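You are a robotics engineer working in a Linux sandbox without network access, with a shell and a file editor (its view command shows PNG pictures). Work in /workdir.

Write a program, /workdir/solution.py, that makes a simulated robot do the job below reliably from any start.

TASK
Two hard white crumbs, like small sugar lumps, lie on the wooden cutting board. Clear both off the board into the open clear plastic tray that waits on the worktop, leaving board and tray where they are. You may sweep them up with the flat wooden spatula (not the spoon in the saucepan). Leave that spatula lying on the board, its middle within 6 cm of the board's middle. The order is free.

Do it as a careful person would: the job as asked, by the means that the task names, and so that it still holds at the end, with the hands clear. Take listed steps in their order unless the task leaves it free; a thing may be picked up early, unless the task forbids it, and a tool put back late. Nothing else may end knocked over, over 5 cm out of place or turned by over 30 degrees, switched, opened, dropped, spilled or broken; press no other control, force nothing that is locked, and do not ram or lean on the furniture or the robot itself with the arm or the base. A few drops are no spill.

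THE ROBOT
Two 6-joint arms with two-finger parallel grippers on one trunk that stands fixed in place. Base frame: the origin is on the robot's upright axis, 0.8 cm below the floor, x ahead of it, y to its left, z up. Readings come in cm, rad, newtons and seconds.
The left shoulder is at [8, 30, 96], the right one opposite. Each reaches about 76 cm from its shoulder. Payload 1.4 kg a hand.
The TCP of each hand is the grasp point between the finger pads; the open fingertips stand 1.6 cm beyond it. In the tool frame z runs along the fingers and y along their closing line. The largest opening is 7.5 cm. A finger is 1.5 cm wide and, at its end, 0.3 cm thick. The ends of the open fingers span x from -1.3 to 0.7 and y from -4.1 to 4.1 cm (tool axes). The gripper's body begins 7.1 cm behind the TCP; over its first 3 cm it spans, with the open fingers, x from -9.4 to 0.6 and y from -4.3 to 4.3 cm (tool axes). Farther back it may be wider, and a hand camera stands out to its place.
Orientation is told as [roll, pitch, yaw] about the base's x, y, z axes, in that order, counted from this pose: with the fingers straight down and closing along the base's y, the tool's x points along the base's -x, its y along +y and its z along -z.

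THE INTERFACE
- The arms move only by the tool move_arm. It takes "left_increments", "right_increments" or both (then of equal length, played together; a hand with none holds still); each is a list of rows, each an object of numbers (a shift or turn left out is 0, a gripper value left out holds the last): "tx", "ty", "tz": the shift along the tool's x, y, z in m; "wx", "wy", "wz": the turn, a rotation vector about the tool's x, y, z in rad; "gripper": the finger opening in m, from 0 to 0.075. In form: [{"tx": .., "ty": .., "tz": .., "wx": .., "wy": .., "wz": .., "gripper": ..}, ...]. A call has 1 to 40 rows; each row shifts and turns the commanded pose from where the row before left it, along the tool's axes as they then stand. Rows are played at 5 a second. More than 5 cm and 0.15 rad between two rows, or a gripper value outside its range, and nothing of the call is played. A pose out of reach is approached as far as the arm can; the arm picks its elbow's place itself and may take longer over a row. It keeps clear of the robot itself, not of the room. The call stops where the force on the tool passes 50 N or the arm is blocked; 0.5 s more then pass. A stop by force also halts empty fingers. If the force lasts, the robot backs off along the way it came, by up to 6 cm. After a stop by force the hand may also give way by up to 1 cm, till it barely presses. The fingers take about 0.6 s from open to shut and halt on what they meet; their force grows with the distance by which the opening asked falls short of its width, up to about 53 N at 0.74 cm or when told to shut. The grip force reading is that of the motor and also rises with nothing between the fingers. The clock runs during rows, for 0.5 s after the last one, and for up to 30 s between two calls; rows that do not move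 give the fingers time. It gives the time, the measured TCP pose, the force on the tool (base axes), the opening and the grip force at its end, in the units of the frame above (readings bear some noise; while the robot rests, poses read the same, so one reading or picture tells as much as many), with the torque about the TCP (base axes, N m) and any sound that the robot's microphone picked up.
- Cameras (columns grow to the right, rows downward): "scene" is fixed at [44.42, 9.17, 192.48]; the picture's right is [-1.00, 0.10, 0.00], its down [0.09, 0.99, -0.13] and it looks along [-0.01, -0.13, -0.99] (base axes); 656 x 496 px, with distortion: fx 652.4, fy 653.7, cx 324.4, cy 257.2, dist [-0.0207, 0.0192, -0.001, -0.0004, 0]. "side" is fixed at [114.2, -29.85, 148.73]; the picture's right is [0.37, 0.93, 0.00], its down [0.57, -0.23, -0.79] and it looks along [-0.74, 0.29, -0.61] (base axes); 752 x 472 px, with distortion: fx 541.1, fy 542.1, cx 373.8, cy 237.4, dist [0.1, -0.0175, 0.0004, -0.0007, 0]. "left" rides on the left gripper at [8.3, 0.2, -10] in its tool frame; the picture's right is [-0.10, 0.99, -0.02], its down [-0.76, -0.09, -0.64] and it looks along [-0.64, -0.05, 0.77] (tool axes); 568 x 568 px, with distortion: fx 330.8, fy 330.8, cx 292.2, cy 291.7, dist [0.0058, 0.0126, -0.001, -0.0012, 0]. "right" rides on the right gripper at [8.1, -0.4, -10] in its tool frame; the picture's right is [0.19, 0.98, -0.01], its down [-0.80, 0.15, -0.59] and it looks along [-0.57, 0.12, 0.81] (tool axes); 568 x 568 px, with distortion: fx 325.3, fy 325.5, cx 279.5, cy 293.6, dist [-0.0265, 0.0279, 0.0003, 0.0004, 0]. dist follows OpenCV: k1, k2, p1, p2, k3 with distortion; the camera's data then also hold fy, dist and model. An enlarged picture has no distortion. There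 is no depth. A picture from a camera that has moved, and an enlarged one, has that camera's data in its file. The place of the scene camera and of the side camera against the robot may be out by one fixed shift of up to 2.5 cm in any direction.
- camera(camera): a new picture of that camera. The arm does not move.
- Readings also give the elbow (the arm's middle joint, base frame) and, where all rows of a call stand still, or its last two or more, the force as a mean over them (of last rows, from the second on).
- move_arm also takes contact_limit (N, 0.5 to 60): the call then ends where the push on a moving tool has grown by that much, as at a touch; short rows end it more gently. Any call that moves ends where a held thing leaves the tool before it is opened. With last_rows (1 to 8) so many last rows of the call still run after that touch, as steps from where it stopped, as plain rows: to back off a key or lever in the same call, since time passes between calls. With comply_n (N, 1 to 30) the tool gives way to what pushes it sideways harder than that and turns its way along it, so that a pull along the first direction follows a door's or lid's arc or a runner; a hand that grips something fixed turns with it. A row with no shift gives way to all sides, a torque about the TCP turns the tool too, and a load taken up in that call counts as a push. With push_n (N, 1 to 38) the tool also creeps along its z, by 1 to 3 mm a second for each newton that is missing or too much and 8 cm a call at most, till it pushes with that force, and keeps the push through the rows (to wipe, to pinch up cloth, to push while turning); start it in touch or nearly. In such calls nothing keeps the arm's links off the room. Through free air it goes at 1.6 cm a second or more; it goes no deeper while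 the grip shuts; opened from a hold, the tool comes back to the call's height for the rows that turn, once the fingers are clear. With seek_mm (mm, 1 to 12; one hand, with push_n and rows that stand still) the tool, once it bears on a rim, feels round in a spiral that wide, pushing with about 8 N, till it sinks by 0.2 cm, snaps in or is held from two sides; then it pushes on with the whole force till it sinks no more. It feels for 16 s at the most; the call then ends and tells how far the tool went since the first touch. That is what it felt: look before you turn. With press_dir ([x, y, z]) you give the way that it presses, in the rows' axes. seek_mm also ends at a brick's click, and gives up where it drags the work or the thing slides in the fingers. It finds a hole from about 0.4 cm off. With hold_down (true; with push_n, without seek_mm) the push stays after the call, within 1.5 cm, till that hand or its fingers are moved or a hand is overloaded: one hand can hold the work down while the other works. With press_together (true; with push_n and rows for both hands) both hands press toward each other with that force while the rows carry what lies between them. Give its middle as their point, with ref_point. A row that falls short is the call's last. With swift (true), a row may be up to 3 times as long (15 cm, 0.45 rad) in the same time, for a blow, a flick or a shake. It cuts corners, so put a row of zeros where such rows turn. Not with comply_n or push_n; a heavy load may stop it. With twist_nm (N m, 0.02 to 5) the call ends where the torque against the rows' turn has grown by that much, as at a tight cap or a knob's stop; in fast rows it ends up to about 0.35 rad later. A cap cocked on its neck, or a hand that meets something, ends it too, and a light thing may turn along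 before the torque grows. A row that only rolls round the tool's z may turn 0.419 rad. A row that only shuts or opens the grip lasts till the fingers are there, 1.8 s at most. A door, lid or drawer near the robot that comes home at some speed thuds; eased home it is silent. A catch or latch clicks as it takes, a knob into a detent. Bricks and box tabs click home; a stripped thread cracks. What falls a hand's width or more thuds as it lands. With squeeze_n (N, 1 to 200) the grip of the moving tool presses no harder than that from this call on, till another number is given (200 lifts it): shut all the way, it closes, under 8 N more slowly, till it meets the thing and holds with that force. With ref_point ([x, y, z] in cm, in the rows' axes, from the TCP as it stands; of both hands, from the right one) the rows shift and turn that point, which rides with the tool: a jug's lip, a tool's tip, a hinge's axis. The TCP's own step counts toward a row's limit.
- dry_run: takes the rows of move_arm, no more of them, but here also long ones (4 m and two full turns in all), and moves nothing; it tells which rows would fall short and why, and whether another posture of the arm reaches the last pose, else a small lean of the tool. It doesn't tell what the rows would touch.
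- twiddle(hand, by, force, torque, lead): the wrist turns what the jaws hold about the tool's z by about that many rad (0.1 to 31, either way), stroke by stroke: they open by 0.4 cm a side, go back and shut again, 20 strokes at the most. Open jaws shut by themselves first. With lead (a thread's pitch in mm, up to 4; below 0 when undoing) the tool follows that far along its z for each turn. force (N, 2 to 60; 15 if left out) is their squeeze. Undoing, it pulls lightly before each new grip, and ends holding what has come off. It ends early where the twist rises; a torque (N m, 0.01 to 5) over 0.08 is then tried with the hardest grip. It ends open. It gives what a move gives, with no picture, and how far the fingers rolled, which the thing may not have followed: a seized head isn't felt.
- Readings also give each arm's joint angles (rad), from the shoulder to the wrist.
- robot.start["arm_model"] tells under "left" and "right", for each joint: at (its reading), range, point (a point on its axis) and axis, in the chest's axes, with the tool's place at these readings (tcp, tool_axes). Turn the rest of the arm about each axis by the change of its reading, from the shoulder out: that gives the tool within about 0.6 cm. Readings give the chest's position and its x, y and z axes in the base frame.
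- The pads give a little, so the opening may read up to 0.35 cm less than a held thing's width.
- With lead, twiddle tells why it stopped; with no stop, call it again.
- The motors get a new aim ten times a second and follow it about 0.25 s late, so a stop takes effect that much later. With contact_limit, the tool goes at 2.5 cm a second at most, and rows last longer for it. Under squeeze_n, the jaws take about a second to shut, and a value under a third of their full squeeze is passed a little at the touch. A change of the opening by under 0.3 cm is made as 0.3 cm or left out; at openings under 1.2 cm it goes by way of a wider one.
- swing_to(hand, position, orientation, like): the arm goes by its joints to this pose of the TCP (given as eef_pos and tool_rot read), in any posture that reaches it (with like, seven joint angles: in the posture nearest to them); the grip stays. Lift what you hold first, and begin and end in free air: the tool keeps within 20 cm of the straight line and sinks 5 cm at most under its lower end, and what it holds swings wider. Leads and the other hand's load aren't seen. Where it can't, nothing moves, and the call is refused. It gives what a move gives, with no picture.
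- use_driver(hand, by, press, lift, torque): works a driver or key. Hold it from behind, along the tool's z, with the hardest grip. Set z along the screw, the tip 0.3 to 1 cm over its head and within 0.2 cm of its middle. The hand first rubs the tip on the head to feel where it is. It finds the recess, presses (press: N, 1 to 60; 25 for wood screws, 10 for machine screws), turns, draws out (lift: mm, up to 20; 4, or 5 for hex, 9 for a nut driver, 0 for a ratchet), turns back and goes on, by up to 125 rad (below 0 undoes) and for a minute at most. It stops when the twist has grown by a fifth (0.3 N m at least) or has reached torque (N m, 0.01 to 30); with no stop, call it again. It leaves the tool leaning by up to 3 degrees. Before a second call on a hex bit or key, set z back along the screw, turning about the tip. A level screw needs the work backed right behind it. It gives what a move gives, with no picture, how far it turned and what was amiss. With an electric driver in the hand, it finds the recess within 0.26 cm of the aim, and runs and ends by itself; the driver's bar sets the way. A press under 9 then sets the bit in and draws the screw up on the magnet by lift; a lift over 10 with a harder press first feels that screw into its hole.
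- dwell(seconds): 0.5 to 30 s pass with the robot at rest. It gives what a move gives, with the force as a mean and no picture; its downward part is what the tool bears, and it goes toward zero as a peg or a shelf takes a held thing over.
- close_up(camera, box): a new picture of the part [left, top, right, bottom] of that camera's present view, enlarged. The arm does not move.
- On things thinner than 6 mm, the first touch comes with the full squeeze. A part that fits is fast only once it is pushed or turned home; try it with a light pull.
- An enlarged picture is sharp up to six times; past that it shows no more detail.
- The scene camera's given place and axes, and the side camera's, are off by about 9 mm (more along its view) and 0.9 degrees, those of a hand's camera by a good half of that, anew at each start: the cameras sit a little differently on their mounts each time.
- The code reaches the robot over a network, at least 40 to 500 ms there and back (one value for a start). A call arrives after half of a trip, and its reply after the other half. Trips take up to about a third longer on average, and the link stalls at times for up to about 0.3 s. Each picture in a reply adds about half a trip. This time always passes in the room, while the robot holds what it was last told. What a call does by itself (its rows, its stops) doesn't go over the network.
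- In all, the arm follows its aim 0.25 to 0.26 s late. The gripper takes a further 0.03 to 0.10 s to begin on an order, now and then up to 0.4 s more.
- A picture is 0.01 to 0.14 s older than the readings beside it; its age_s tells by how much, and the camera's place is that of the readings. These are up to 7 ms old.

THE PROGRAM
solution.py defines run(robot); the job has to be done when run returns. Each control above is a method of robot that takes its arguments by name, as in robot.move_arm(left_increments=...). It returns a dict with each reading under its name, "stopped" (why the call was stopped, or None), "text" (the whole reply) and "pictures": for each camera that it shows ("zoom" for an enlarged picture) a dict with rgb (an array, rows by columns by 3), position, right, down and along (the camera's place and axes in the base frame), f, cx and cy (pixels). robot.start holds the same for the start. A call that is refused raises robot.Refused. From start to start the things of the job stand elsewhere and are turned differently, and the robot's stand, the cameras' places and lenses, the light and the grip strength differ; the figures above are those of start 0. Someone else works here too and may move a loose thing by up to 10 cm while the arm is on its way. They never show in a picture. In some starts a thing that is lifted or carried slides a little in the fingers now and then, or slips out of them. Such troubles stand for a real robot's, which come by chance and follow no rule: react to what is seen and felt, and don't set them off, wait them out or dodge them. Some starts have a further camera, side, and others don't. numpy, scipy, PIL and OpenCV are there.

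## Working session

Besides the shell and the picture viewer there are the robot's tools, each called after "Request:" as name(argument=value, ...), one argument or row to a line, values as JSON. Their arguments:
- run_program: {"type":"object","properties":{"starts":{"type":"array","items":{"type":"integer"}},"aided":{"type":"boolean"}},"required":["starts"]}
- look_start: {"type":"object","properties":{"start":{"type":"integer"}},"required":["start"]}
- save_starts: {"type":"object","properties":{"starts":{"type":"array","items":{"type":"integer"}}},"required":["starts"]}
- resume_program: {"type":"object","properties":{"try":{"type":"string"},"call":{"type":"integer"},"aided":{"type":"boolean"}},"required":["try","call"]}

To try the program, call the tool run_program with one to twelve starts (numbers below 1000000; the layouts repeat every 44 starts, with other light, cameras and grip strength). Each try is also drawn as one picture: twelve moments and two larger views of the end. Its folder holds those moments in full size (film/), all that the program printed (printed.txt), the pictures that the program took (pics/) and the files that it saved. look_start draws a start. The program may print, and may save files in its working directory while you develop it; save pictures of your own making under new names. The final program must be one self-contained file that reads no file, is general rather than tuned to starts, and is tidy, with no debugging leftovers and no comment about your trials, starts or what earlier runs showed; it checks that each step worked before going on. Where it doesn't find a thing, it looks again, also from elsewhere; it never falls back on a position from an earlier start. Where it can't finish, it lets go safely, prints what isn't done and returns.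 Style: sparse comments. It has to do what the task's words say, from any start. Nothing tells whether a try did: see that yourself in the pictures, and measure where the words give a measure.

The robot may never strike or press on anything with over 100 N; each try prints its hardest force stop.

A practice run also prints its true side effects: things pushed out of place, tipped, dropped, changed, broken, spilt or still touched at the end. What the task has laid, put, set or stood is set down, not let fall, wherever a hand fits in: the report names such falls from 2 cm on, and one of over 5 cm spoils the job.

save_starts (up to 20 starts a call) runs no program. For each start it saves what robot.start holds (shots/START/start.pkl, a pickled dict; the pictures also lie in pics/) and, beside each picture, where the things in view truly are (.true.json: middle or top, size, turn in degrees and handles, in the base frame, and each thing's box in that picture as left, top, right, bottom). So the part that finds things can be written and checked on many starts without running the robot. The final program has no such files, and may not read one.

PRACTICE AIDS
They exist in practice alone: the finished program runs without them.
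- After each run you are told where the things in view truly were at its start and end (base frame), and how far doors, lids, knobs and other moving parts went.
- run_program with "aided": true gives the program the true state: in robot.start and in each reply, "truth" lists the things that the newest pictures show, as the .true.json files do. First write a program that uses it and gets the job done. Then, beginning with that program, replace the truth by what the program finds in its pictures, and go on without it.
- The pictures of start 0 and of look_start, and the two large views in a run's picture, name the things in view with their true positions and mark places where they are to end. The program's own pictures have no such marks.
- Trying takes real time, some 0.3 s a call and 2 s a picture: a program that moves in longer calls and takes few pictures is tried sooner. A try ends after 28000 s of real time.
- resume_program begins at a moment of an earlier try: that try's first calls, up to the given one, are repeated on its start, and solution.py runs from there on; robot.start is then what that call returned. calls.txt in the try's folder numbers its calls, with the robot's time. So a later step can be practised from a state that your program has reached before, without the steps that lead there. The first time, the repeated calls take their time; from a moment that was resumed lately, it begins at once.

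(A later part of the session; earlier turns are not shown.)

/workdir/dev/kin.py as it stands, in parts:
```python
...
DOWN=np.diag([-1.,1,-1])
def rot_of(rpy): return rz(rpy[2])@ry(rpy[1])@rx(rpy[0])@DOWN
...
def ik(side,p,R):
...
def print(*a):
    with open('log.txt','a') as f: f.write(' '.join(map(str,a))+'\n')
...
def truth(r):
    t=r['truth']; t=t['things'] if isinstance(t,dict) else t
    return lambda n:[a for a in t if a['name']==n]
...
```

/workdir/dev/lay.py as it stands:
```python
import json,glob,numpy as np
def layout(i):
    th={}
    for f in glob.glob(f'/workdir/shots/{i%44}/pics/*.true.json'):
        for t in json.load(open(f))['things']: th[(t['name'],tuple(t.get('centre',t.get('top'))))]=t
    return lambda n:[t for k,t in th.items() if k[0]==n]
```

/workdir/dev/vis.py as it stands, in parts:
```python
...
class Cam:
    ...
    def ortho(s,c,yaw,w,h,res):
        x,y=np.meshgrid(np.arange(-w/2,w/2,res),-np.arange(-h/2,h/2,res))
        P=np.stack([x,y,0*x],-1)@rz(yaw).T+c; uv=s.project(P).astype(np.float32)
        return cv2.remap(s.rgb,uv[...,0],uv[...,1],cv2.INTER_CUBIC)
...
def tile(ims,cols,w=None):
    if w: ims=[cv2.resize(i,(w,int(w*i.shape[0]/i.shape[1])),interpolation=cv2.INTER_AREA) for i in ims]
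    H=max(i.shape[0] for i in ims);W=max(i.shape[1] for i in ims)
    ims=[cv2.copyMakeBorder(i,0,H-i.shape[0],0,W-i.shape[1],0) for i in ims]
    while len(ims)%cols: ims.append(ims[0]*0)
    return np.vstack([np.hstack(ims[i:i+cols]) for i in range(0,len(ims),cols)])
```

Request:
run_program(
  starts=[10,0,9,15,8,2],
  aided=true,
)

```text
start 10: the program crashed; ended at 2 s after 1 calls; force stops 0; side effects: none; picture: runs/007_start10/film.png
truly, at the start (base frame, cm): sugar cube middle [63.9, -11.9, 85.8], turned -96.0 degrees; food box middle [60.4, 1.4, 86.0], turned 160.0 degrees; sugar cube middle [54.6, -10.9, 85.8], turned -96.0 degrees; wooden spatula middle [41.5, -5.4, 83.7], turned -84.0 degrees; board top [58.1, -21.6, 85.2], turned -96.0 degrees; small burner cap middle [55.4, 29.4, 85.4], turned -91.0 degrees; small burner crown middle [55.4, 29.4, 84.6], turned -91.0 degrees; wooden board middle [58.1, -21.6, 84.2], turned -96.0 degrees; front right ring knob middle [55.0, 16.2, 84.8], turned to 0.0 degrees (shut 0.0, open 160.0); wooden spoon middle [55.2, 47.1, 95.5], turned 51.0 degrees; front left ring knob middle [60.5, 16.1, 84.8], turned to 0.0 degrees (shut 0.0, open 160.0); black saucepan middle [56.2, 45.0, 94.0], turned -87.0 degrees; cloth drawer middle [57.2, -20.0, 70.6], slid to 0.0 (shut 0.0, open 35.4); narrow pan support middle [66.2, 30.3, 85.4], turned -91.0 degrees; utensil drawer middle [57.6, 14.6, 70.7], slid to 0.0 (shut 0.0, open 35.4); back left ring knob middle [65.8, 16.1, 84.8], turned to 0.0 degrees (shut 0.0, open 160.0)
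truly, at the end (base frame, cm): sugar cube middle [63.9, -11.9, 85.8], turned -96.0 degrees; food box middle [60.4, 1.4, 86.0], turned 160.0 degrees; sugar cube middle [54.6, -10.9, 85.8], turned -96.0 degrees; wooden spatula middle [41.5, -5.4, 83.7], turned -84.0 degrees; board top [58.1, -21.6, 85.2], turned -96.0 degrees; wooden board middle [58.1, -21.6, 84.2], turned -96.0 degrees; cloth drawer middle [57.2, -20.0, 70.6], slid to 0.0 (shut 0.0, open 35.4); small burner cap middle [55.4, 29.4, 85.4], turned -91.0 degrees; small burner crown middle [55.4, 29.4, 84.6], turned -91.0 degrees; wooden spoon middle [55.2, 47.1, 95.5], turned 51.0 degrees; front right ring knob middle [55.0, 16.2, 84.8], turned to 0.0 degrees (shut 0.0, open 160.0); garlic bulb middle [73.9, -20.9, 85.6], turned -64.0 degrees; black saucepan middle [56.2, 45.0, 94.0], turned -87.0 degrees; onion middle [75.8, -35.9, 86.6], turned -79.0 degrees; front left ring knob middle [60.5, 16.1, 84.8], turned to 0.0 degrees (shut 0.0, open 160.0); narrow pan support middle [66.2, 30.3, 85.4], turned -91.0 degrees
truly, parts that move: front right ring knob turns from 0 (shut) to 160 (open) degrees: 0 at the start, 0 to 0 on the way, 0 at the end; front left ring knob turns from 0 (shut) to 160 (open) degrees: 0 at the start, 0 to 0 on the way, 0 at the end; cloth drawer slides from 0 (shut) to 354 (open) mm: 0 at the start, 0 to 0 on the way, 0 at the end; utensil drawer slides from 0 (shut) to 354 (open) mm: 0 at the start, 0 to 0 on the way, 0 at the end; back left ring knob turns from 0 (shut) to 160 (open) degrees: 0 at the start, 0 to 0 on the way, 0 at the end
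Traceback (most recent call last):
  File "solution.py", line 108, in run
    a.line(np.r_[(BASE[a.side]+rz(az)@[22,0,0])[:2],max(a.p[2],100)],grip=0,quiet=True); rest(a,az)
                                                                                         ~~~~^^^^^^
  File "solution.py", line 104, in rest
    a.swing(BASE[a.side]+rz(az)@[20,0,18],tool(az,.1),quiet=True)
    ~~~~~~~^^^^^^^^^^^^^^^^^^^^^^^^^^^^^^^^^^^^^^^^^^^^^^^^^^^^^^
  File "solution.py", line 66, in swing
    assert sl>0 and m>0,(sl,m,q1)
           ^^^^^^^^^^^^
AssertionError: (np.float64(4.795176281161396), np.float64(-0.3807912156204305), array([4.28665212e-03, 1.65453513e-02, 1.10925609e+00, 1.91579122e+00,
       6.93276230e-18, 6.95765719e-17]))

start 0: the program crashed; ended at 2 s after 1 calls; force stops 0; side effects: none; picture: runs/007_start0/film.png
truly, at the start (base frame, cm): sugar cube middle [65.3, -4.0, 90.5], turned -83.0 degrees; food box middle [68.6, 8.7, 90.8], turned -154.0 degrees; sugar cube middle [55.7, -5.2, 90.5], turned -83.0 degrees; wooden spatula middle [38.4, -6.4, 88.4], turned 104.0 degrees; board top [61.7, -15.2, 90.0], turned -83.0 degrees; small burner crown middle [50.9, 31.9, 89.4], turned -88.0 degrees; small burner cap middle [50.9, 31.9, 90.2], turned -88.0 degrees; front right ring knob middle [51.0, 18.1, 89.6], turned to 0.0 degrees (shut 0.0, open 160.0); front left ring knob middle [56.7, 18.3, 89.6], turned to 0.0 degrees (shut 0.0, open 160.0); cloth drawer middle [54.8, -19.3, 74.8], slid to -0.0 (shut 0.0, open 36.7); utensil drawer middle [53.8, 16.7, 74.9], slid to 0.0 (shut 0.0, open 36.7); wooden spoon middle [49.9, 50.2, 100.6], turned 53.0 degrees; narrow pan support middle [62.1, 33.3, 90.1], turned -88.0 degrees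; black saucepan middle [51.1, 48.1, 99.1], turned -84.0 degrees; large burner crown middle [50.3, 56.6, 89.4], turned -88.0 degrees; cutlery drawer middle [52.8, 50.7, 74.8], slid to 0.0 (shut 0.0, open 36.7)
truly, at the end (base frame, cm): sugar cube middle [65.3, -4.0, 90.5], turned -83.0 degrees; food box middle [68.6, 8.7, 90.8], turned -154.0 degrees; sugar cube middle [55.7, -5.2, 90.5], turned -83.0 degrees; wooden spatula middle [38.4, -6.4, 88.4], turned 104.0 degrees; board top [61.7, -15.2, 90.0], turned -83.0 degrees; small burner cap middle [50.9, 31.9, 90.2], turned -88.0 degrees; small burner crown middle [50.9, 31.9, 89.4], turned -88.0 degrees; front right ring knob middle [51.0, 18.1, 89.6], turned to 0.0 degrees (shut 0.0, open 160.0); cloth drawer middle [54.8, -19.3, 74.8], slid to -0.0 (shut 0.0, open 36.7); wooden spoon middle [49.9, 50.2, 100.6], turned 53.0 degrees; front left ring knob middle [56.7, 18.3, 89.6], turned to 0.0 degrees (shut 0.0, open 160.0); black saucepan middle [51.1, 48.1, 99.1], turned -84.0 degrees; wooden board middle [61.7, -15.2, 88.9], turned -83.0 degrees; narrow pan support middle [62.1, 33.3, 90.1], turned -88.0 degrees; large burner crown middle [50.3, 56.6, 89.4], turned -88.0 degrees; back left ring knob middle [62.2, 18.5, 89.6], turned to 0.0 degrees (shut 0.0, open 160.0)
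truly, parts that move: front right ring knob turns from 0 (shut) to 160 (open) degrees: 0 at the start, 0 to 0 on the way, 0 at the end; front left ring knob turns from 0 (shut) to 160 (open) degrees: 0 at the start, 0 to 0 on the way, 0 at the end; cloth drawer slides from 0 (shut) to 367 (open) mm: -0 at the start, -0 to -0 on the way, -0 at the end; utensil drawer slides from 0 (shut) to 367 (open) mm: 0 at the start, 0 to 0 on the way, 0 at the end; cutlery drawer slides from 0 (shut) to 367 (open) mm: 0 at the start, 0 to 0 on the way, 0 at the end; back left ring knob turns from 0 (shut) to 160 (open) degrees: 0 at the start, 0 to 0 on the way, 0 at the end
Traceback (most recent call last):
  File "solution.py", line 108, in run
    a.line(np.r_[(BASE[a.side]+rz(az)@[22,0,0])[:2],max(a.p[2],100)],grip=0,quiet=True); rest(a,az)
                                                                                         ~~~~^^^^^^
  File "solution.py", line 104, in rest
    a.swing(BASE[a.side]+rz(az)@[20,0,18],tool(az,.1),quiet=True)
    ~~~~~~~^^^^^^^^^^^^^^^^^^^^^^^^^^^^^^^^^^^^^^^^^^^^^^^^^^^^^^
  File "solution.py", line 66, in swing
    assert sl>0 and m>0,(sl,m,q1)
           ^^^^^^^^^^^^
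AssertionError: (np.float64(4.795176281161396), np.float64(-0.3807912156204305), array([-5.56594865e-03,  1.65453513e-02,  1.10925609e+00,  1.91579122e+00,
        1.45536545e-17,  1.45138981e-16]))

start 9: the program crashed; ended at 1 s after 1 calls; force stops 0; side effects: none; picture: runs/007_start9/film.png
truly, at the start (base frame, cm): sugar cube middle [77.1, -1.2, 98.6], turned -101.0 degrees; food box middle [78.1, 21.9, 98.9], turned 13.0 degrees; sugar cube middle [66.8, 0.8, 98.6], turned -101.0 degrees; wooden spatula middle [51.8, 1.9, 96.3], turned 99.0 degrees; board top [69.8, -11.5, 98.0], turned -101.0 degrees; small burner cap middle [58.8, 49.1, 98.2], turned -96.0 degrees; front right ring knob middle [56.9, 34.2, 97.6], turned to 0.0 degrees (shut 0.0, open 160.0); small burner crown middle [58.8, 49.1, 97.3], turned -96.0 degrees; cloth drawer middle [55.6, -6.8, 81.5], slid to 0.0 (shut 0.0, open 40.0); front left ring knob middle [63.1, 33.5, 97.6], turned to 0.0 degrees (shut 0.0, open 160.0); wooden board middle [69.8, -11.5, 96.8], turned -101.0 degrees; utensil drawer middle [59.7, 32.2, 81.5], slid to 0.0 (shut 0.0, open 40.0); wooden spoon middle [60.3, 69.0, 109.6], turned 46.0 degrees
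truly, at the end (base frame, cm): sugar cube middle [77.1, -1.2, 98.6], turned -101.0 degrees; food box middle [78.1, 21.9, 98.9], turned 13.0 degrees; sugar cube middle [66.8, 0.8, 98.6], turned -101.0 degrees; wooden spatula middle [51.8, 1.9, 96.3], turned 99.0 degrees; board top [69.8, -11.5, 98.0], turned -101.0 degrees; front right ring knob middle [56.9, 34.2, 97.6], turned to 0.0 degrees (shut 0.0, open 160.0); small burner cap middle [58.8, 49.1, 98.2], turned -96.0 degrees; small burner crown middle [58.8, 49.1, 97.3], turned -96.0 degrees; cloth drawer middle [55.6, -6.8, 81.5], slid to 0.0 (shut 0.0, open 40.0); front left ring knob middle [63.1, 33.5, 97.6], turned to 0.0 degrees (shut 0.0, open 160.0); utensil drawer middle [59.7, 32.2, 81.5], slid to 0.0 (shut 0.0, open 40.0); wooden board middle [69.8, -11.5, 96.8], turned -101.0 degrees
truly, parts that move: front right ring knob turns from 0 (shut) to 160 (open) degrees: 0 at the start, 0 to 0 on the way, 0 at the end; cloth drawer slides from 0 (shut) to 400 (open) mm: 0 at the start, 0 to 0 on the way, 0 at the end; front left ring knob turns from 0 (shut) to 160 (open) degrees: 0 at the start, 0 to 0 on the way, 0 at the end; utensil drawer slides from 0 (shut) to 400 (open) mm: 0 at the start, 0 to 0 on the way, 0 at the end
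Traceback (most recent call last):
  File "solution.py", line 108, in run
    a.line(np.r_[(BASE[a.side]+rz(az)@[22,0,0])[:2],max(a.p[2],100)],grip=0,quiet=True); rest(a,az)
                                                                                         ~~~~^^^^^^
  File "solution.py", line 104, in rest
    a.swing(BASE[a.side]+rz(az)@[20,0,18],tool(az,.1),quiet=True)
    ~~~~~~~^^^^^^^^^^^^^^^^^^^^^^^^^^^^^^^^^^^^^^^^^^^^^^^^^^^^^^
  File "solution.py", line 66, in swing
    assert sl>0 and m>0,(sl,m,q1)
           ^^^^^^^^^^^^
AssertionError: (np.float64(4.795176281161403), np.float64(-0.3807912156204303), array([ 6.32461867e-01,  1.65453513e-02,  1.10925609e+00,  1.91579122e+00,
       -2.58533663e-17, -2.28526755e-16]))

start 15: the program crashed; ended at 2 s after 1 calls; force stops 0; side effects: none; picture: runs/007_start15/film.png
truly, at the start (base frame, cm): sugar cube middle [69.0, 4.9, 88.7], turned -97.0 degrees; food box middle [71.2, 19.6, 89.2], turned -8.0 degrees; sugar cube middle [59.6, 6.0, 88.7], turned -97.0 degrees; wooden spatula middle [42.9, -8.1, 86.6], turned -115.0 degrees; board top [63.1, -4.9, 88.1], turned -97.0 degrees; front right ring knob middle [54.9, 28.1, 87.7], turned to 0.0 degrees (shut 0.0, open 160.0); small burner cap middle [56.4, 41.5, 88.3], turned -95.0 degrees; small burner crown middle [56.4, 41.5, 87.5], turned -95.0 degrees; front left ring knob middle [60.5, 27.6, 87.7], turned to 0.0 degrees (shut 0.0, open 160.0); utensil drawer middle [57.5, 26.3, 73.3], slid to 0.0 (shut 0.0, open 36.1); back left ring knob middle [65.9, 27.1, 87.7], turned to 0.0 degrees (shut 0.0, open 160.0); cloth drawer middle [54.3, -8.9, 73.2], slid to 0.0 (shut 0.0, open 36.1); narrow pan support middle [67.5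, 41.6, 88.3], turned -95.0 degrees; back right ring knob middle [71.1, 26.6, 87.7], turned to 0.0 degrees (shut 0.0, open 160.0); wooden board middle [63.1, -4.9, 87.1], turned -97.0 degrees; black saucepan middle [58.5, 57.3, 97.1], turned -91.0 degrees
truly, at the end (base frame, cm): sugar cube middle [69.0, 4.9, 88.7], turned -97.0 degrees; food box middle [71.2, 19.6, 89.2], turned -8.0 degrees; sugar cube middle [59.6, 6.0, 88.7], turned -97.0 degrees; wooden spatula middle [42.9, -8.1, 86.6], turned -115.0 degrees; board top [63.1, -4.9, 88.1], turned -97.0 degrees; front right ring knob middle [54.9, 28.1, 87.7], turned to 0.0 degrees (shut 0.0, open 160.0); cloth drawer middle [54.3, -8.9, 73.2], slid to 0.0 (shut 0.0, open 36.1); small burner cap middle [56.4, 41.5, 88.3], turned -95.0 degrees; small burner crown middle [56.4, 41.5, 87.5], turned -95.0 degrees; wooden board middle [63.1, -4.9, 87.1], turned -97.0 degrees; front left ring knob middle [60.5, 27.6, 87.7], turned to 0.0 degrees (shut 0.0, open 160.0); back left ring knob middle [65.9, 27.1, 87.7], turned to 0.0 degrees (shut 0.0, open 160.0); utensil drawer middle [57.5, 26.3, 73.3], slid to 0.0 (shut 0.0, open 36.1); onion middle [79.8, -20.0, 89.4], turned -90.0 degrees; spice drawer middle [53.9, -8.8, 54.1], slid to 0.0 (shut 0.0, open 36.1); narrow pan support middle [67.5, 41.6, 88.3], turned -95.0 degrees
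truly, parts that move: front right ring knob turns from 0 (shut) to 160 (open) degrees: 0 at the start, 0 to 0 on the way, 0 at the end; front left ring knob turns from 0 (shut) to 160 (open) degrees: 0 at the start, 0 to 0 on the way, 0 at the end; utensil drawer slides from 0 (shut) to 361 (open) mm: 0 at the start, 0 to 0 on the way, 0 at the end; back left ring knob turns from 0 (shut) to 160 (open) degrees: 0 at the start, 0 to 0 on the way, 0 at the end; cloth drawer slides from 0 (shut) to 361 (open) mm: 0 at the start, 0 to 0 on the way, 0 at the end; back right ring knob turns from 0 (shut) to 160 (open) degrees: 0 at the start, 0 to 0 on the way, 0 at the end; spice drawer slides from 0 (shut) to 361 (open) mm: 0 at the start, 0 to 0 on the way, 0 at the end
Traceback (most recent call last):
  File "solution.py", line 108, in run
    a.line(np.r_[(BASE[a.side]+rz(az)@[22,0,0])[:2],max(a.p[2],100)],grip=0,quiet=True); rest(a,az)
                                                                                         ~~~~^^^^^^
  File "solution.py", line 104, in rest
    a.swing(BASE[a.side]+rz(az)@[20,0,18],tool(az,.1),quiet=True)
    ~~~~~~~^^^^^^^^^^^^^^^^^^^^^^^^^^^^^^^^^^^^^^^^^^^^^^^^^^^^^^
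  File "solution.py", line 66, in swing
    assert sl>0 and m>0,(sl,m,q1)
           ^^^^^^^^^^^^
AssertionError: (np.float64(4.795176281161403), np.float64(-0.3807912156204303), array([ 5.16445298e-03,  1.65453513e-02,  1.10925609e+00,  1.91579122e+00,
       -3.17596361e-18, -3.15626603e-17]))

start 8: the program crashed; ended at 2 s after 1 calls; force stops 0; side effects: none; picture: runs/007_start8/film.png
truly, at the start (base frame, cm): sugar cube middle [59.4, -20.1, 86.5], turned -102.0 degrees; food box middle [54.1, -2.8, 86.7], turned -168.0 degrees; sugar cube middle [50.4, -18.1, 86.5], turned -102.0 degrees; wooden spatula middle [37.7, -15.7, 84.5], turned 85.0 degrees; board top [52.7, -29.1, 86.0], turned -102.0 degrees; wooden board middle [52.7, -29.1, 85.0], turned -102.0 degrees; small burner cap middle [52.7, 23.7, 86.2], turned -96.0 degrees; small burner crown middle [52.7, 23.7, 85.4], turned -96.0 degrees; front right ring knob middle [51.0, 10.6, 85.6], turned to 0.0 degrees (shut 0.0, open 160.0); front left ring knob middle [56.4, 10.0, 85.6], turned to 0.0 degrees (shut 0.0, open 160.0); narrow pan support middle [63.5, 23.5, 86.1], turned -96.0 degrees; wooden spoon middle [54.2, 41.2, 96.3], turned 45.0 degrees; utensil drawer middle [53.4, 8.8, 71.5], slid to 0.0 (shut 0.0, open 35.3); back left ring knob middle [61.7, 9.4, 85.6], turned to 0.0 degrees (shut 0.0, open 160.0); black saucepan middle [55.0, 39.0, 94.8], turned -92.0 degrees; onion middle [66.7, -43.3, 87.6], turned -79.0 degrees
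truly, at the end (base frame, cm): sugar cube middle [59.4, -20.1, 86.5], turned -102.0 degrees; food box middle [54.1, -2.8, 86.7], turned -168.0 degrees; sugar cube middle [50.4, -18.1, 86.5], turned -102.0 degrees; wooden spatula middle [37.7, -15.7, 84.5], turned 85.0 degrees; board top [52.7, -29.1, 86.0], turned -102.0 degrees; wooden board middle [52.7, -29.1, 85.0], turned -102.0 degrees; small burner cap middle [52.7, 23.7, 86.2], turned -96.0 degrees; small burner crown middle [52.7, 23.7, 85.4], turned -96.0 degrees; onion middle [66.7, -43.3, 87.6], turned -79.0 degrees; front right ring knob middle [51.0, 10.6, 85.6], turned to 0.0 degrees (shut 0.0, open 160.0); garlic bulb middle [71.0, -28.4, 86.3], turned -23.0 degrees; wooden spoon middle [54.2, 41.2, 96.3], turned 45.0 degrees; black saucepan middle [55.0, 39.0, 94.8], turned -92.0 degrees; front left ring knob middle [56.4, 10.0, 85.6], turned to 0.0 degrees (shut 0.0, open 160.0); spice drawer middle [49.2, -25.5, 52.7], slid to 0.0 (shut 0.0, open 35.3); large burner cap middle [55.4, 47.2, 86.3], turned 35.0 degrees
truly, parts that move: front right ring knob turns from 0 (shut) to 160 (open) degrees: 0 at the start, 0 to 0 on the way, 0 at the end; front left ring knob turns from 0 (shut) to 160 (open) degrees: 0 at the start, 0 to 0 on the way, 0 at the end; utensil drawer slides from 0 (shut) to 353 (open) mm: 0 at the start, 0 to 0 on the way, 0 at the end; back left ring knob turns from 0 (shut) to 160 (open) degrees: 0 at the start, 0 to 0 on the way, 0 at the end; spice drawer slides from 0 (shut) to 353 (open) mm: 0 at the start, 0 to 0 on the way, 0 at the end
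Traceback (most recent call last):
  File "solution.py", line 108, in run
    a.line(np.r_[(BASE[a.side]+rz(az)@[22,0,0])[:2],max(a.p[2],100)],grip=0,quiet=True); rest(a,az)
                                                                                         ~~~~^^^^^^
  File "solution.py", line 104, in rest
    a.swing(BASE[a.side]+rz(az)@[20,0,18],tool(az,.1),quiet=True)
    ~~~~~~~^^^^^^^^^^^^^^^^^^^^^^^^^^^^^^^^^^^^^^^^^^^^^^^^^^^^^^
  File "solution.py", line 66, in swing
    assert sl>0 and m>0,(sl,m,q1)
           ^^^^^^^^^^^^
AssertionError: (np.float64(4.795176281161396), np.float64(-0.3807912156204305), array([-2.06078305e-01,  1.65453513e-02,  1.10925609e+00,  1.91579122e+00,
       -7.40961293e-18, -6.85949376e-17]))

start 2: the program crashed; ended at 1 s after 1 calls; force stops 0; side effects: none; picture: runs/007_start2/film.png
truly, at the start (base frame, cm): sugar cube middle [80.8, 19.0, 95.7], turned -101.0 degrees; food box middle [72.3, 38.9, 96.1], turned 27.0 degrees; sugar cube middle [70.7, 20.9, 95.7], turned -101.0 degrees; wooden spatula middle [46.9, 6.2, 93.5], turned -82.0 degrees; board top [73.6, 8.9, 95.2], turned -101.0 degrees; front right ring knob middle [47.8, 47.7, 94.7], turned to 0.0 degrees (shut 0.0, open 160.0); small burner cap middle [46.6, 62.3, 95.4], turned -84.0 degrees; small burner crown middle [46.6, 62.3, 94.5], turned -84.0 degrees; front left ring knob middle [53.8, 48.3, 94.7], turned to 0.0 degrees (shut 0.0, open 160.0); utensil drawer middle [50.8, 46.4, 79.1], slid to 0.0 (shut 0.0, open 39.1); back left ring knob middle [59.6, 48.9, 94.7], turned to 0.0 degrees (shut 0.0, open 160.0); narrow pan support middle [58.4, 64.6, 95.3], turned -84.0 degrees; wooden spoon middle [44.2, 81.6, 106.5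], turned 57.0 degrees; cloth drawer middle [54.6, 8.3, 79.0], slid to 0.0 (shut 0.0, open 39.1); back right ring knob middle [65.3, 49.5, 94.7], turned to 0.0 degrees (shut 0.0, open 160.0); black saucepan middle [45.6, 79.5, 104.9], turned -80.0 degrees
truly, at the end (base frame, cm): sugar cube middle [80.8, 19.0, 95.7], turned -101.0 degrees; food box middle [72.3, 38.9, 96.1], turned 27.0 degrees; sugar cube middle [70.7, 20.9, 95.7], turned -101.0 degrees; wooden spatula middle [46.9, 6.2, 93.5], turned -82.0 degrees; board top [73.6, 8.9, 95.2], turned -101.0 degrees; front right ring knob middle [47.8, 47.7, 94.7], turned to 0.0 degrees (shut 0.0, open 160.0); small burner cap middle [46.6, 62.3, 95.4], turned -84.0 degrees; small burner crown middle [46.6, 62.3, 94.5], turned -84.0 degrees; front left ring knob middle [53.8, 48.3, 94.7], turned to 0.0 degrees (shut 0.0, open 160.0); utensil drawer middle [50.8, 46.4, 79.1], slid to 0.0 (shut 0.0, open 39.1); back left ring knob middle [59.6, 48.9, 94.7], turned to 0.0 degrees (shut 0.0, open 160.0); narrow pan support middle [58.4, 64.6, 95.3], turned -84.0 degrees; cloth drawer middle [54.6, 8.3, 79.0], slid to 0.0 (shut 0.0, open 39.1); back right ring knob middle [65.3, 49.5, 94.7], turned to 0.0 degrees (shut 0.0, open 160.0); wooden spoon middle [44.2, 81.6, 106.5], turned 57.0 degrees
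truly, parts that move: front right ring knob turns from 0 (shut) to 160 (open) degrees: 0 at the start, 0 to 0 on the way, 0 at the end; front left ring knob turns from 0 (shut) to 160 (open) degrees: 0 at the start, 0 to 0 on the way, 0 at the end; utensil drawer slides from 0 (shut) to 391 (open) mm: 0 at the start, 0 to 0 on the way, 0 at the end; back left ring knob turns from 0 (shut) to 160 (open) degrees: 0 at the start, 0 to 0 on the way, 0 at the end; cloth drawer slides from 0 (shut) to 391 (open) mm: 0 at the start, 0 to 0 on the way, 0 at the end; back right ring knob turns from 0 (shut) to 160 (open) degrees: 0 at the start, 0 to 0 on the way, 0 at the end
Traceback (most recent call last):
  File "solution.py", line 108, in run
    a.line(np.r_[(BASE[a.side]+rz(az)@[22,0,0])[:2],max(a.p[2],100)],grip=0,quiet=True); rest(a,az)
                                                                                         ~~~~^^^^^^
  File "solution.py", line 104, in rest
    a.swing(BASE[a.side]+rz(az)@[20,0,18],tool(az,.1),quiet=True)
    ~~~~~~~^^^^^^^^^^^^^^^^^^^^^^^^^^^^^^^^^^^^^^^^^^^^^^^^^^^^^^
  File "solution.py", line 66, in swing
    assert sl>0 and m>0,(sl,m,q1)
           ^^^^^^^^^^^^
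AssertionError: (np.float64(4.795176281161403), np.float64(-0.3807912156204303), array([6.33084939e-01, 1.65453513e-02, 1.10925609e+00, 1.91579122e+00,
       4.63725704e-18, 5.72974429e-17]))
```

```bash
cd /workdir; sed -i 's/a.swing(BASE\[a.side\]+rz(az)@\[20,0,18\],tool(az,.1),quiet=True)/a.swing(*fk(a.side,[az,-.3,1.55,1.42,0,0]),quiet=True)/' dev/collect.py; cat dev/kin.py dev/collect.py > solution.py
cat > dev/mock.py <<'E'
from vis import *
from lay import layout
import copy,json,glob,os,runpy
class Mock:
    class Refused(Exception): pass
    def __init__(s,n):
        s.start=pickle.load(open(f'/workdir/shots/{n}/start.pkl','rb'))
        th={}
        for f in glob.glob(f'/workdir/shots/{n}/pics/*.true.json'):
            for t in json.load(open(f))['things']: th[(t['name'],tuple(t.get('centre',t.get('top'))))]=t
        s.start['truth']=list(th.values()); s.r=dict(s.start); s.calls=0
    def move_arm(s,left_increments=None,right_increments=None,**k):
        r=s.r=dict(s.r); s.calls+=1
        for side,rows in (('left',left_increments),('right',right_increments)):
            if not rows: continue
            assert len(rows)<=40
            p=np.array(r[side+'_eef_pos']);R=rot_of(r[side+'_tool_rot'])
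            for w in rows:
                t=np.array([w.get(a,0) for a in('tx','ty','tz')]);v=np.array([w.get(a,0) for a in('wx','wy','wz')])
                assert np.linalg.norm(t)<=.05 and np.linalg.norm(v)<=.15
                p=p+100*R@t;R=R@Rot.from_rotvec(v).as_matrix(); q,sl,m=ik(side,p,R)
                if sl<0 or m<0: print('UNREACHABLE call',s.calls,side,p.round(1),sl,m)
                if 'gripper' in w: r[side+'_finger_gap']=w['gripper']*100
            g=1 if side=='right' else -1
            r[side+'_eef_pos']=list(p); r[side+'_tool_rot']=list(Rot.from_matrix(R@DOWN).as_euler('xyz'))
            r[side+'_joint angles']=[g*q[0],q[1],0,q[2],q[3],g*q[4]+np.pi/2,g*q[5]]
        return r
    def camera(s,camera): return dict(pictures={camera:s.start['pictures'][camera]},truth=s.start['truth'])
    def close_up(s,camera,box): return dict(pictures={'zoom':s.start['pictures'][camera]},truth=s.start['truth'])
if __name__=='__main__':
    os.makedirs('/tmp/m',exist_ok=True); os.chdir('/tmp/m')
    for n in sys.argv[1:]:
        m=Mock(int(n)); runpy.run_path('/workdir/solution.py')['run'](m); print(n,'ok',m.calls)
E
cd dev; python3 mock.py 10 0 9 15 2
```

```text
10 ok 36
0 ok 30
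9 ok 30
15 ok 30
2 ok 28
```

Request:
run_program(
  starts=[10,0,9,15],
  aided=true,
)

```text
start 10: the program ran to its end; ended at 112 s after 65 calls; force stops 0; side effects: none; picture: runs/008_start10/film.png
truly, at the start (base frame, cm): sugar cube middle [63.9, -11.9, 85.8], turned -96.0 degrees; food box middle [60.4, 1.4, 86.0], turned 160.0 degrees; sugar cube middle [54.6, -10.9, 85.8], turned -96.0 degrees; wooden spatula middle [41.5, -5.4, 83.7], turned -84.0 degrees; board top [58.1, -21.6, 85.2], turned -96.0 degrees; small burner cap middle [55.4, 29.4, 85.4], turned -91.0 degrees; small burner crown middle [55.4, 29.4, 84.6], turned -91.0 degrees; wooden board middle [58.1, -21.6, 84.2], turned -96.0 degrees; front right ring knob middle [55.0, 16.2, 84.8], turned to 0.0 degrees (shut 0.0, open 160.0); wooden spoon middle [55.2, 47.1, 95.5], turned 51.0 degrees; front left ring knob middle [60.5, 16.1, 84.8], turned to 0.0 degrees (shut 0.0, open 160.0); black saucepan middle [56.2, 45.0, 94.0], turned -87.0 degrees; cloth drawer middle [57.2, -20.0, 70.6], slid to 0.0 (shut 0.0, open 35.4); narrow pan support middle [66.2, 30.3, 85.4], turned -91.0 degrees; utensil drawer middle [57.6, 14.6, 70.7], slid to 0.0 (shut 0.0, open 35.4); back left ring knob middle [65.8, 16.1, 84.8], turned to 0.0 degrees (shut 0.0, open 160.0)
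truly, at the end (base frame, cm): sugar cube middle [63.9, -11.9, 85.8], turned -96.0 degrees; food box middle [60.4, 1.4, 86.0], turned 160.0 degrees; sugar cube middle [63.6, 1.8, 84.3], turned 173.0 degrees; wooden spatula middle [41.5, -5.4, 83.7], turned -84.0 degrees; board top [58.1, -21.6, 85.2], turned -96.0 degrees; front left ring knob middle [60.5, 16.1, 84.8], turned to 0.0 degrees (shut 0.0, open 160.0); front right ring knob middle [55.0, 16.2, 84.8], turned to 0.0 degrees (shut 0.0, open 160.0); back left ring knob middle [65.8, 16.1, 84.8], turned to 0.0 degrees (shut 0.0, open 160.0); back right ring knob middle [70.9, 16.0, 84.8], turned to 0.0 degrees (shut 0.0, open 160.0); wooden board middle [58.1, -21.6, 84.2], turned -96.0 degrees; garlic bulb middle [73.9, -20.9, 85.6], turned -64.0 degrees; utensil drawer middle [57.6, 14.6, 70.7], slid to 0.0 (shut 0.0, open 35.4); green gas lighter middle [85.1, 2.2, 84.1], turned -117.0 degrees; lighter button middle [87.6, 7.1, 85.3], slid to -0.0 (shut 0.0, open 0.4); small burner cap middle [55.4, 29.4, 85.4], turned -91.0 degrees; small burner crown middle [55.4, 29.4, 84.6], turned -91.0 degrees
truly, parts that move: front right ring knob turns from 0 (shut) to 160 (open) degrees: 0 at the start, 0 to 0 on the way, 0 at the end; front left ring knob turns from 0 (shut) to 160 (open) degrees: 0 at the start, 0 to 0 on the way, 0 at the end; cloth drawer slides from 0 (shut) to 354 (open) mm: 0 at the start, 0 to 0 on the way, 0 at the end; utensil drawer slides from 0 (shut) to 354 (open) mm: 0 at the start, 0 to 0 on the way, 0 at the end; back left ring knob turns from 0 (shut) to 160 (open) degrees: 0 at the start, 0 to 0 on the way, 0 at the end; spice drawer slides from 0 (shut) to 354 (open) mm: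 0 at the start, 0 to 0 on the way, 0 at the end; back right ring knob turns from 0 (shut) to 160 (open) degrees: 0 at the start, 0 to 0 on the way, 0 at the end; lighter button slides from 0 (shut) to 4 (open) mm: -0 at the start, -0 to -0 on the way, -0 at the end

start 0: the program ran to its end; ended at 80 s after 58 calls; force stops 0; side effects: none; picture: runs/008_start0/film.png
truly, at the start (base frame, cm): sugar cube middle [65.3, -4.0, 90.5], turned -83.0 degrees; food box middle [68.6, 8.7, 90.8], turned -154.0 degrees; sugar cube middle [55.7, -5.2, 90.5], turned -83.0 degrees; wooden spatula middle [38.4, -6.4, 88.4], turned 104.0 degrees; board top [61.7, -15.2, 90.0], turned -83.0 degrees; small burner crown middle [50.9, 31.9, 89.4], turned -88.0 degrees; small burner cap middle [50.9, 31.9, 90.2], turned -88.0 degrees; front right ring knob middle [51.0, 18.1, 89.6], turned to 0.0 degrees (shut 0.0, open 160.0); front left ring knob middle [56.7, 18.3, 89.6], turned to 0.0 degrees (shut 0.0, open 160.0); cloth drawer middle [54.8, -19.3, 74.8], slid to -0.0 (shut 0.0, open 36.7); utensil drawer middle [53.8, 16.7, 74.9], slid to 0.0 (shut 0.0, open 36.7); wooden spoon middle [49.9, 50.2, 100.6], turned 53.0 degrees; narrow pan support middle [62.1, 33.3, 90.1], turned -88.0 degrees; black saucepan middle [51.1, 48.1, 99.1], turned -84.0 degrees; large burner crown middle [50.3, 56.6, 89.4], turned -88.0 degrees; cutlery drawer middle [52.8, 50.7, 74.8], slid to 0.0 (shut 0.0, open 36.7)
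truly, at the end (base frame, cm): sugar cube middle [65.3, -4.0, 90.5], turned -83.0 degrees; food box middle [68.6, 8.7, 90.8], turned -154.0 degrees; sugar cube middle [55.7, -5.2, 90.5], turned -83.0 degrees; wooden spatula middle [38.4, -6.4, 88.4], turned 104.0 degrees; board top [61.7, -15.2, 90.0], turned -83.0 degrees; small burner cap middle [50.9, 31.9, 90.2], turned -88.0 degrees; small burner crown middle [50.9, 31.9, 89.4], turned -88.0 degrees; wooden spoon middle [49.9, 50.2, 100.6], turned 53.0 degrees; front right ring knob middle [51.0, 18.1, 89.6], turned to 0.0 degrees (shut 0.0, open 160.0); black saucepan middle [51.1, 48.1, 99.1], turned -84.0 degrees; front left ring knob middle [56.7, 18.3, 89.6], turned to 0.0 degrees (shut 0.0, open 160.0); narrow pan support middle [62.1, 33.3, 90.1], turned -88.0 degrees; large burner crown middle [50.3, 56.6, 89.4], turned -88.0 degrees; back left ring knob middle [62.2, 18.5, 89.6], turned to 0.0 degrees (shut 0.0, open 160.0); wooden board middle [61.7, -15.2, 88.9], turned -83.0 degrees
truly, parts that move: front right ring knob turns from 0 (shut) to 160 (open) degrees: 0 at the start, 0 to 0 on the way, 0 at the end; front left ring knob turns from 0 (shut) to 160 (open) degrees: 0 at the start, 0 to 0 on the way, 0 at the end; cloth drawer slides from 0 (shut) to 367 (open) mm: -0 at the start, -0 to -0 on the way, -0 at the end; utensil drawer slides from 0 (shut) to 367 (open) mm: 0 at the start, 0 to 0 on the way, 0 at the end; cutlery drawer slides from 0 (shut) to 367 (open) mm: 0 at the start, 0 to 0 on the way, 0 at the end; back left ring knob turns from 0 (shut) to 160 (open) degrees: 0 at the start, 0 to 0 on the way, 0 at the end; back right ring knob turns from 0 (shut) to 160 (open) degrees: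 0 at the start, 0 to 0 on the way, 0 at the end

start 9: the program ran to its end; ended at 79 s after 58 calls; force stops 0; side effects: none; picture: runs/008_start9/film.png
truly, at the start (base frame, cm): sugar cube middle [77.1, -1.2, 98.6], turned -101.0 degrees; food box middle [78.1, 21.9, 98.9], turned 13.0 degrees; sugar cube middle [66.8, 0.8, 98.6], turned -101.0 degrees; wooden spatula middle [51.8, 1.9, 96.3], turned 99.0 degrees; board top [69.8, -11.5, 98.0], turned -101.0 degrees; small burner cap middle [58.8, 49.1, 98.2], turned -96.0 degrees; front right ring knob middle [56.9, 34.2, 97.6], turned to 0.0 degrees (shut 0.0, open 160.0); small burner crown middle [58.8, 49.1, 97.3], turned -96.0 degrees; cloth drawer middle [55.6, -6.8, 81.5], slid to 0.0 (shut 0.0, open 40.0); front left ring knob middle [63.1, 33.5, 97.6], turned to 0.0 degrees (shut 0.0, open 160.0); wooden board middle [69.8, -11.5, 96.8], turned -101.0 degrees; utensil drawer middle [59.7, 32.2, 81.5], slid to 0.0 (shut 0.0, open 40.0); wooden spoon middle [60.3, 69.0, 109.6], turned 46.0 degrees
truly, at the end (base frame, cm): sugar cube middle [77.1, -1.2, 98.6], turned -101.0 degrees; food box middle [78.1, 21.9, 98.9], turned 13.0 degrees; sugar cube middle [66.8, 0.8, 98.6], turned -101.0 degrees; wooden spatula middle [51.8, 1.9, 96.3], turned 99.0 degrees; board top [69.8, -11.5, 98.0], turned -101.0 degrees; front right ring knob middle [56.9, 34.2, 97.6], turned to 0.0 degrees (shut 0.0, open 160.0); small burner cap middle [58.8, 49.1, 98.2], turned -96.0 degrees; small burner crown middle [58.8, 49.1, 97.3], turned -96.0 degrees; front left ring knob middle [63.1, 33.5, 97.6], turned to 0.0 degrees (shut 0.0, open 160.0)
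truly, parts that move: front right ring knob turns from 0 (shut) to 160 (open) degrees: 0 at the start, 0 to 0 on the way, 0 at the end; cloth drawer slides from 0 (shut) to 400 (open) mm: 0 at the start, 0 to 0 on the way, 0 at the end; front left ring knob turns from 0 (shut) to 160 (open) degrees: 0 at the start, 0 to 0 on the way, 0 at the end; utensil drawer slides from 0 (shut) to 400 (open) mm: 0 at the start, 0 to 0 on the way, 0 at the end; back left ring knob turns from 0 (shut) to 160 (open) degrees: 0 at the start, 0 to 0 on the way, 0 at the end; back right ring knob turns from 0 (shut) to 160 (open) degrees: 0 at the start, 0 to 0 on the way, 0 at the end; dial turns from 0 (shut) to 355 (open) degrees: 0 at the start, 0 to 0 on the way, 0 at the end

start 15: the program ran to its end; ended at 81 s after 58 calls; force stops 0; side effects: none; picture: runs/008_start15/film.png
truly, at the start (base frame, cm): sugar cube middle [69.0, 4.9, 88.7], turned -97.0 degrees; food box middle [71.2, 19.6, 89.2], turned -8.0 degrees; sugar cube middle [59.6, 6.0, 88.7], turned -97.0 degrees; wooden spatula middle [42.9, -8.1, 86.6], turned -115.0 degrees; board top [63.1, -4.9, 88.1], turned -97.0 degrees; front right ring knob middle [54.9, 28.1, 87.7], turned to 0.0 degrees (shut 0.0, open 160.0); small burner cap middle [56.4, 41.5, 88.3], turned -95.0 degrees; small burner crown middle [56.4, 41.5, 87.5], turned -95.0 degrees; front left ring knob middle [60.5, 27.6, 87.7], turned to 0.0 degrees (shut 0.0, open 160.0); utensil drawer middle [57.5, 26.3, 73.3], slid to 0.0 (shut 0.0, open 36.1); back left ring knob middle [65.9, 27.1, 87.7], turned to 0.0 degrees (shut 0.0, open 160.0); cloth drawer middle [54.3, -8.9, 73.2], slid to 0.0 (shut 0.0,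 open 36.1); narrow pan support middle [67.5, 41.6, 88.3], turned -95.0 degrees; back right ring knob middle [71.1, 26.6, 87.7], turned to 0.0 degrees (shut 0.0, open 160.0); wooden board middle [63.1, -4.9, 87.1], turned -97.0 degrees; black saucepan middle [58.5, 57.3, 97.1], turned -91.0 degrees
truly, at the end (base frame, cm): sugar cube middle [69.0, 4.9, 88.7], turned -97.0 degrees; food box middle [71.2, 19.6, 89.2], turned -8.0 degrees; sugar cube middle [59.6, 6.0, 88.7], turned -97.0 degrees; wooden spatula middle [42.9, -8.1, 86.6], turned -115.0 degrees; board top [63.1, -4.9, 88.1], turned -97.0 degrees; front right ring knob middle [54.9, 28.1, 87.7], turned to 0.0 degrees (shut 0.0, open 160.0); small burner cap middle [56.4, 41.5, 88.3], turned -95.0 degrees; small burner crown middle [56.4, 41.5, 87.5], turned -95.0 degrees; front left ring knob middle [60.5, 27.6, 87.7], turned to 0.0 degrees (shut 0.0, open 160.0); back left ring knob middle [65.9, 27.1, 87.7], turned to 0.0 degrees (shut 0.0, open 160.0)
truly, parts that move: front right ring knob turns from 0 (shut) to 160 (open) degrees: 0 at the start, 0 to 0 on the way, 0 at the end; front left ring knob turns from 0 (shut) to 160 (open) degrees: 0 at the start, 0 to 0 on the way, 0 at the end; utensil drawer slides from 0 (shut) to 361 (open) mm: 0 at the start, 0 to 0 on the way, 0 at the end; back left ring knob turns from 0 (shut) to 160 (open) degrees: 0 at the start, 0 to 0 on the way, 0 at the end; cloth drawer slides from 0 (shut) to 361 (open) mm: 0 at the start, 0 to 0 on the way, 0 at the end; back right ring knob turns from 0 (shut) to 160 (open) degrees: 0 at the start, 0 to 0 on the way, 0 at the end; spice drawer slides from 0 (shut) to 361 (open) mm: 0 at the start, 0 to 0 on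 the way, 0 at the end; dial turns from 0 (shut) to 355 (open) degrees: 0 at the start, 0 to 0 on the way, 0 at the end
```

```bash
cd /workdir/dev; cat > reg.py <<'E'
from vis import *
np.set_printoptions(suppress=True,precision=2,linewidth=200)
def grain(rgb,res):
    g=np.log(rgb[...,:2].astype(np.float32).sum(-1)+8)
    return cv2.GaussianBlur(g,(0,0),.08/res)-cv2.GaussianBlur(g,(0,0),.4/res)
if __name__=='__main__':
    s,log=pickle.load(open('../runs/008_start15/log.pkl','rb')); T=truth(s); B=T('board')[0]
    ims=[]
    for e in log:
        if e['tag'] in('full','open') or (e['cam'] in('scene','side') and e['tag']!='board') or e['cam']=='left': continue
        c=Cam(e['pic']); o=c.ortho(B['top'],np.radians(B['yaw']),36,26,.1)
        g=np.clip(128+grain(o,.1)*2500,0,255).astype(np.uint8); im=np.hstack([o[::2,::2,::-1]]*1)
        g=cv2.cvtColor(g,cv2.COLOR_GRAY2BGR); cv2.putText(g,e['cam']+' '+e['tag'],(3,14),0,.5,(0,255,0)); ims.append(g)
    cv2.imwrite('v.png',tile(ims,4))
E
python3 reg.py; grep -i -A1 "sound\|thud" ../runs/008_start10/log.txt
```

```text
(no output)
```

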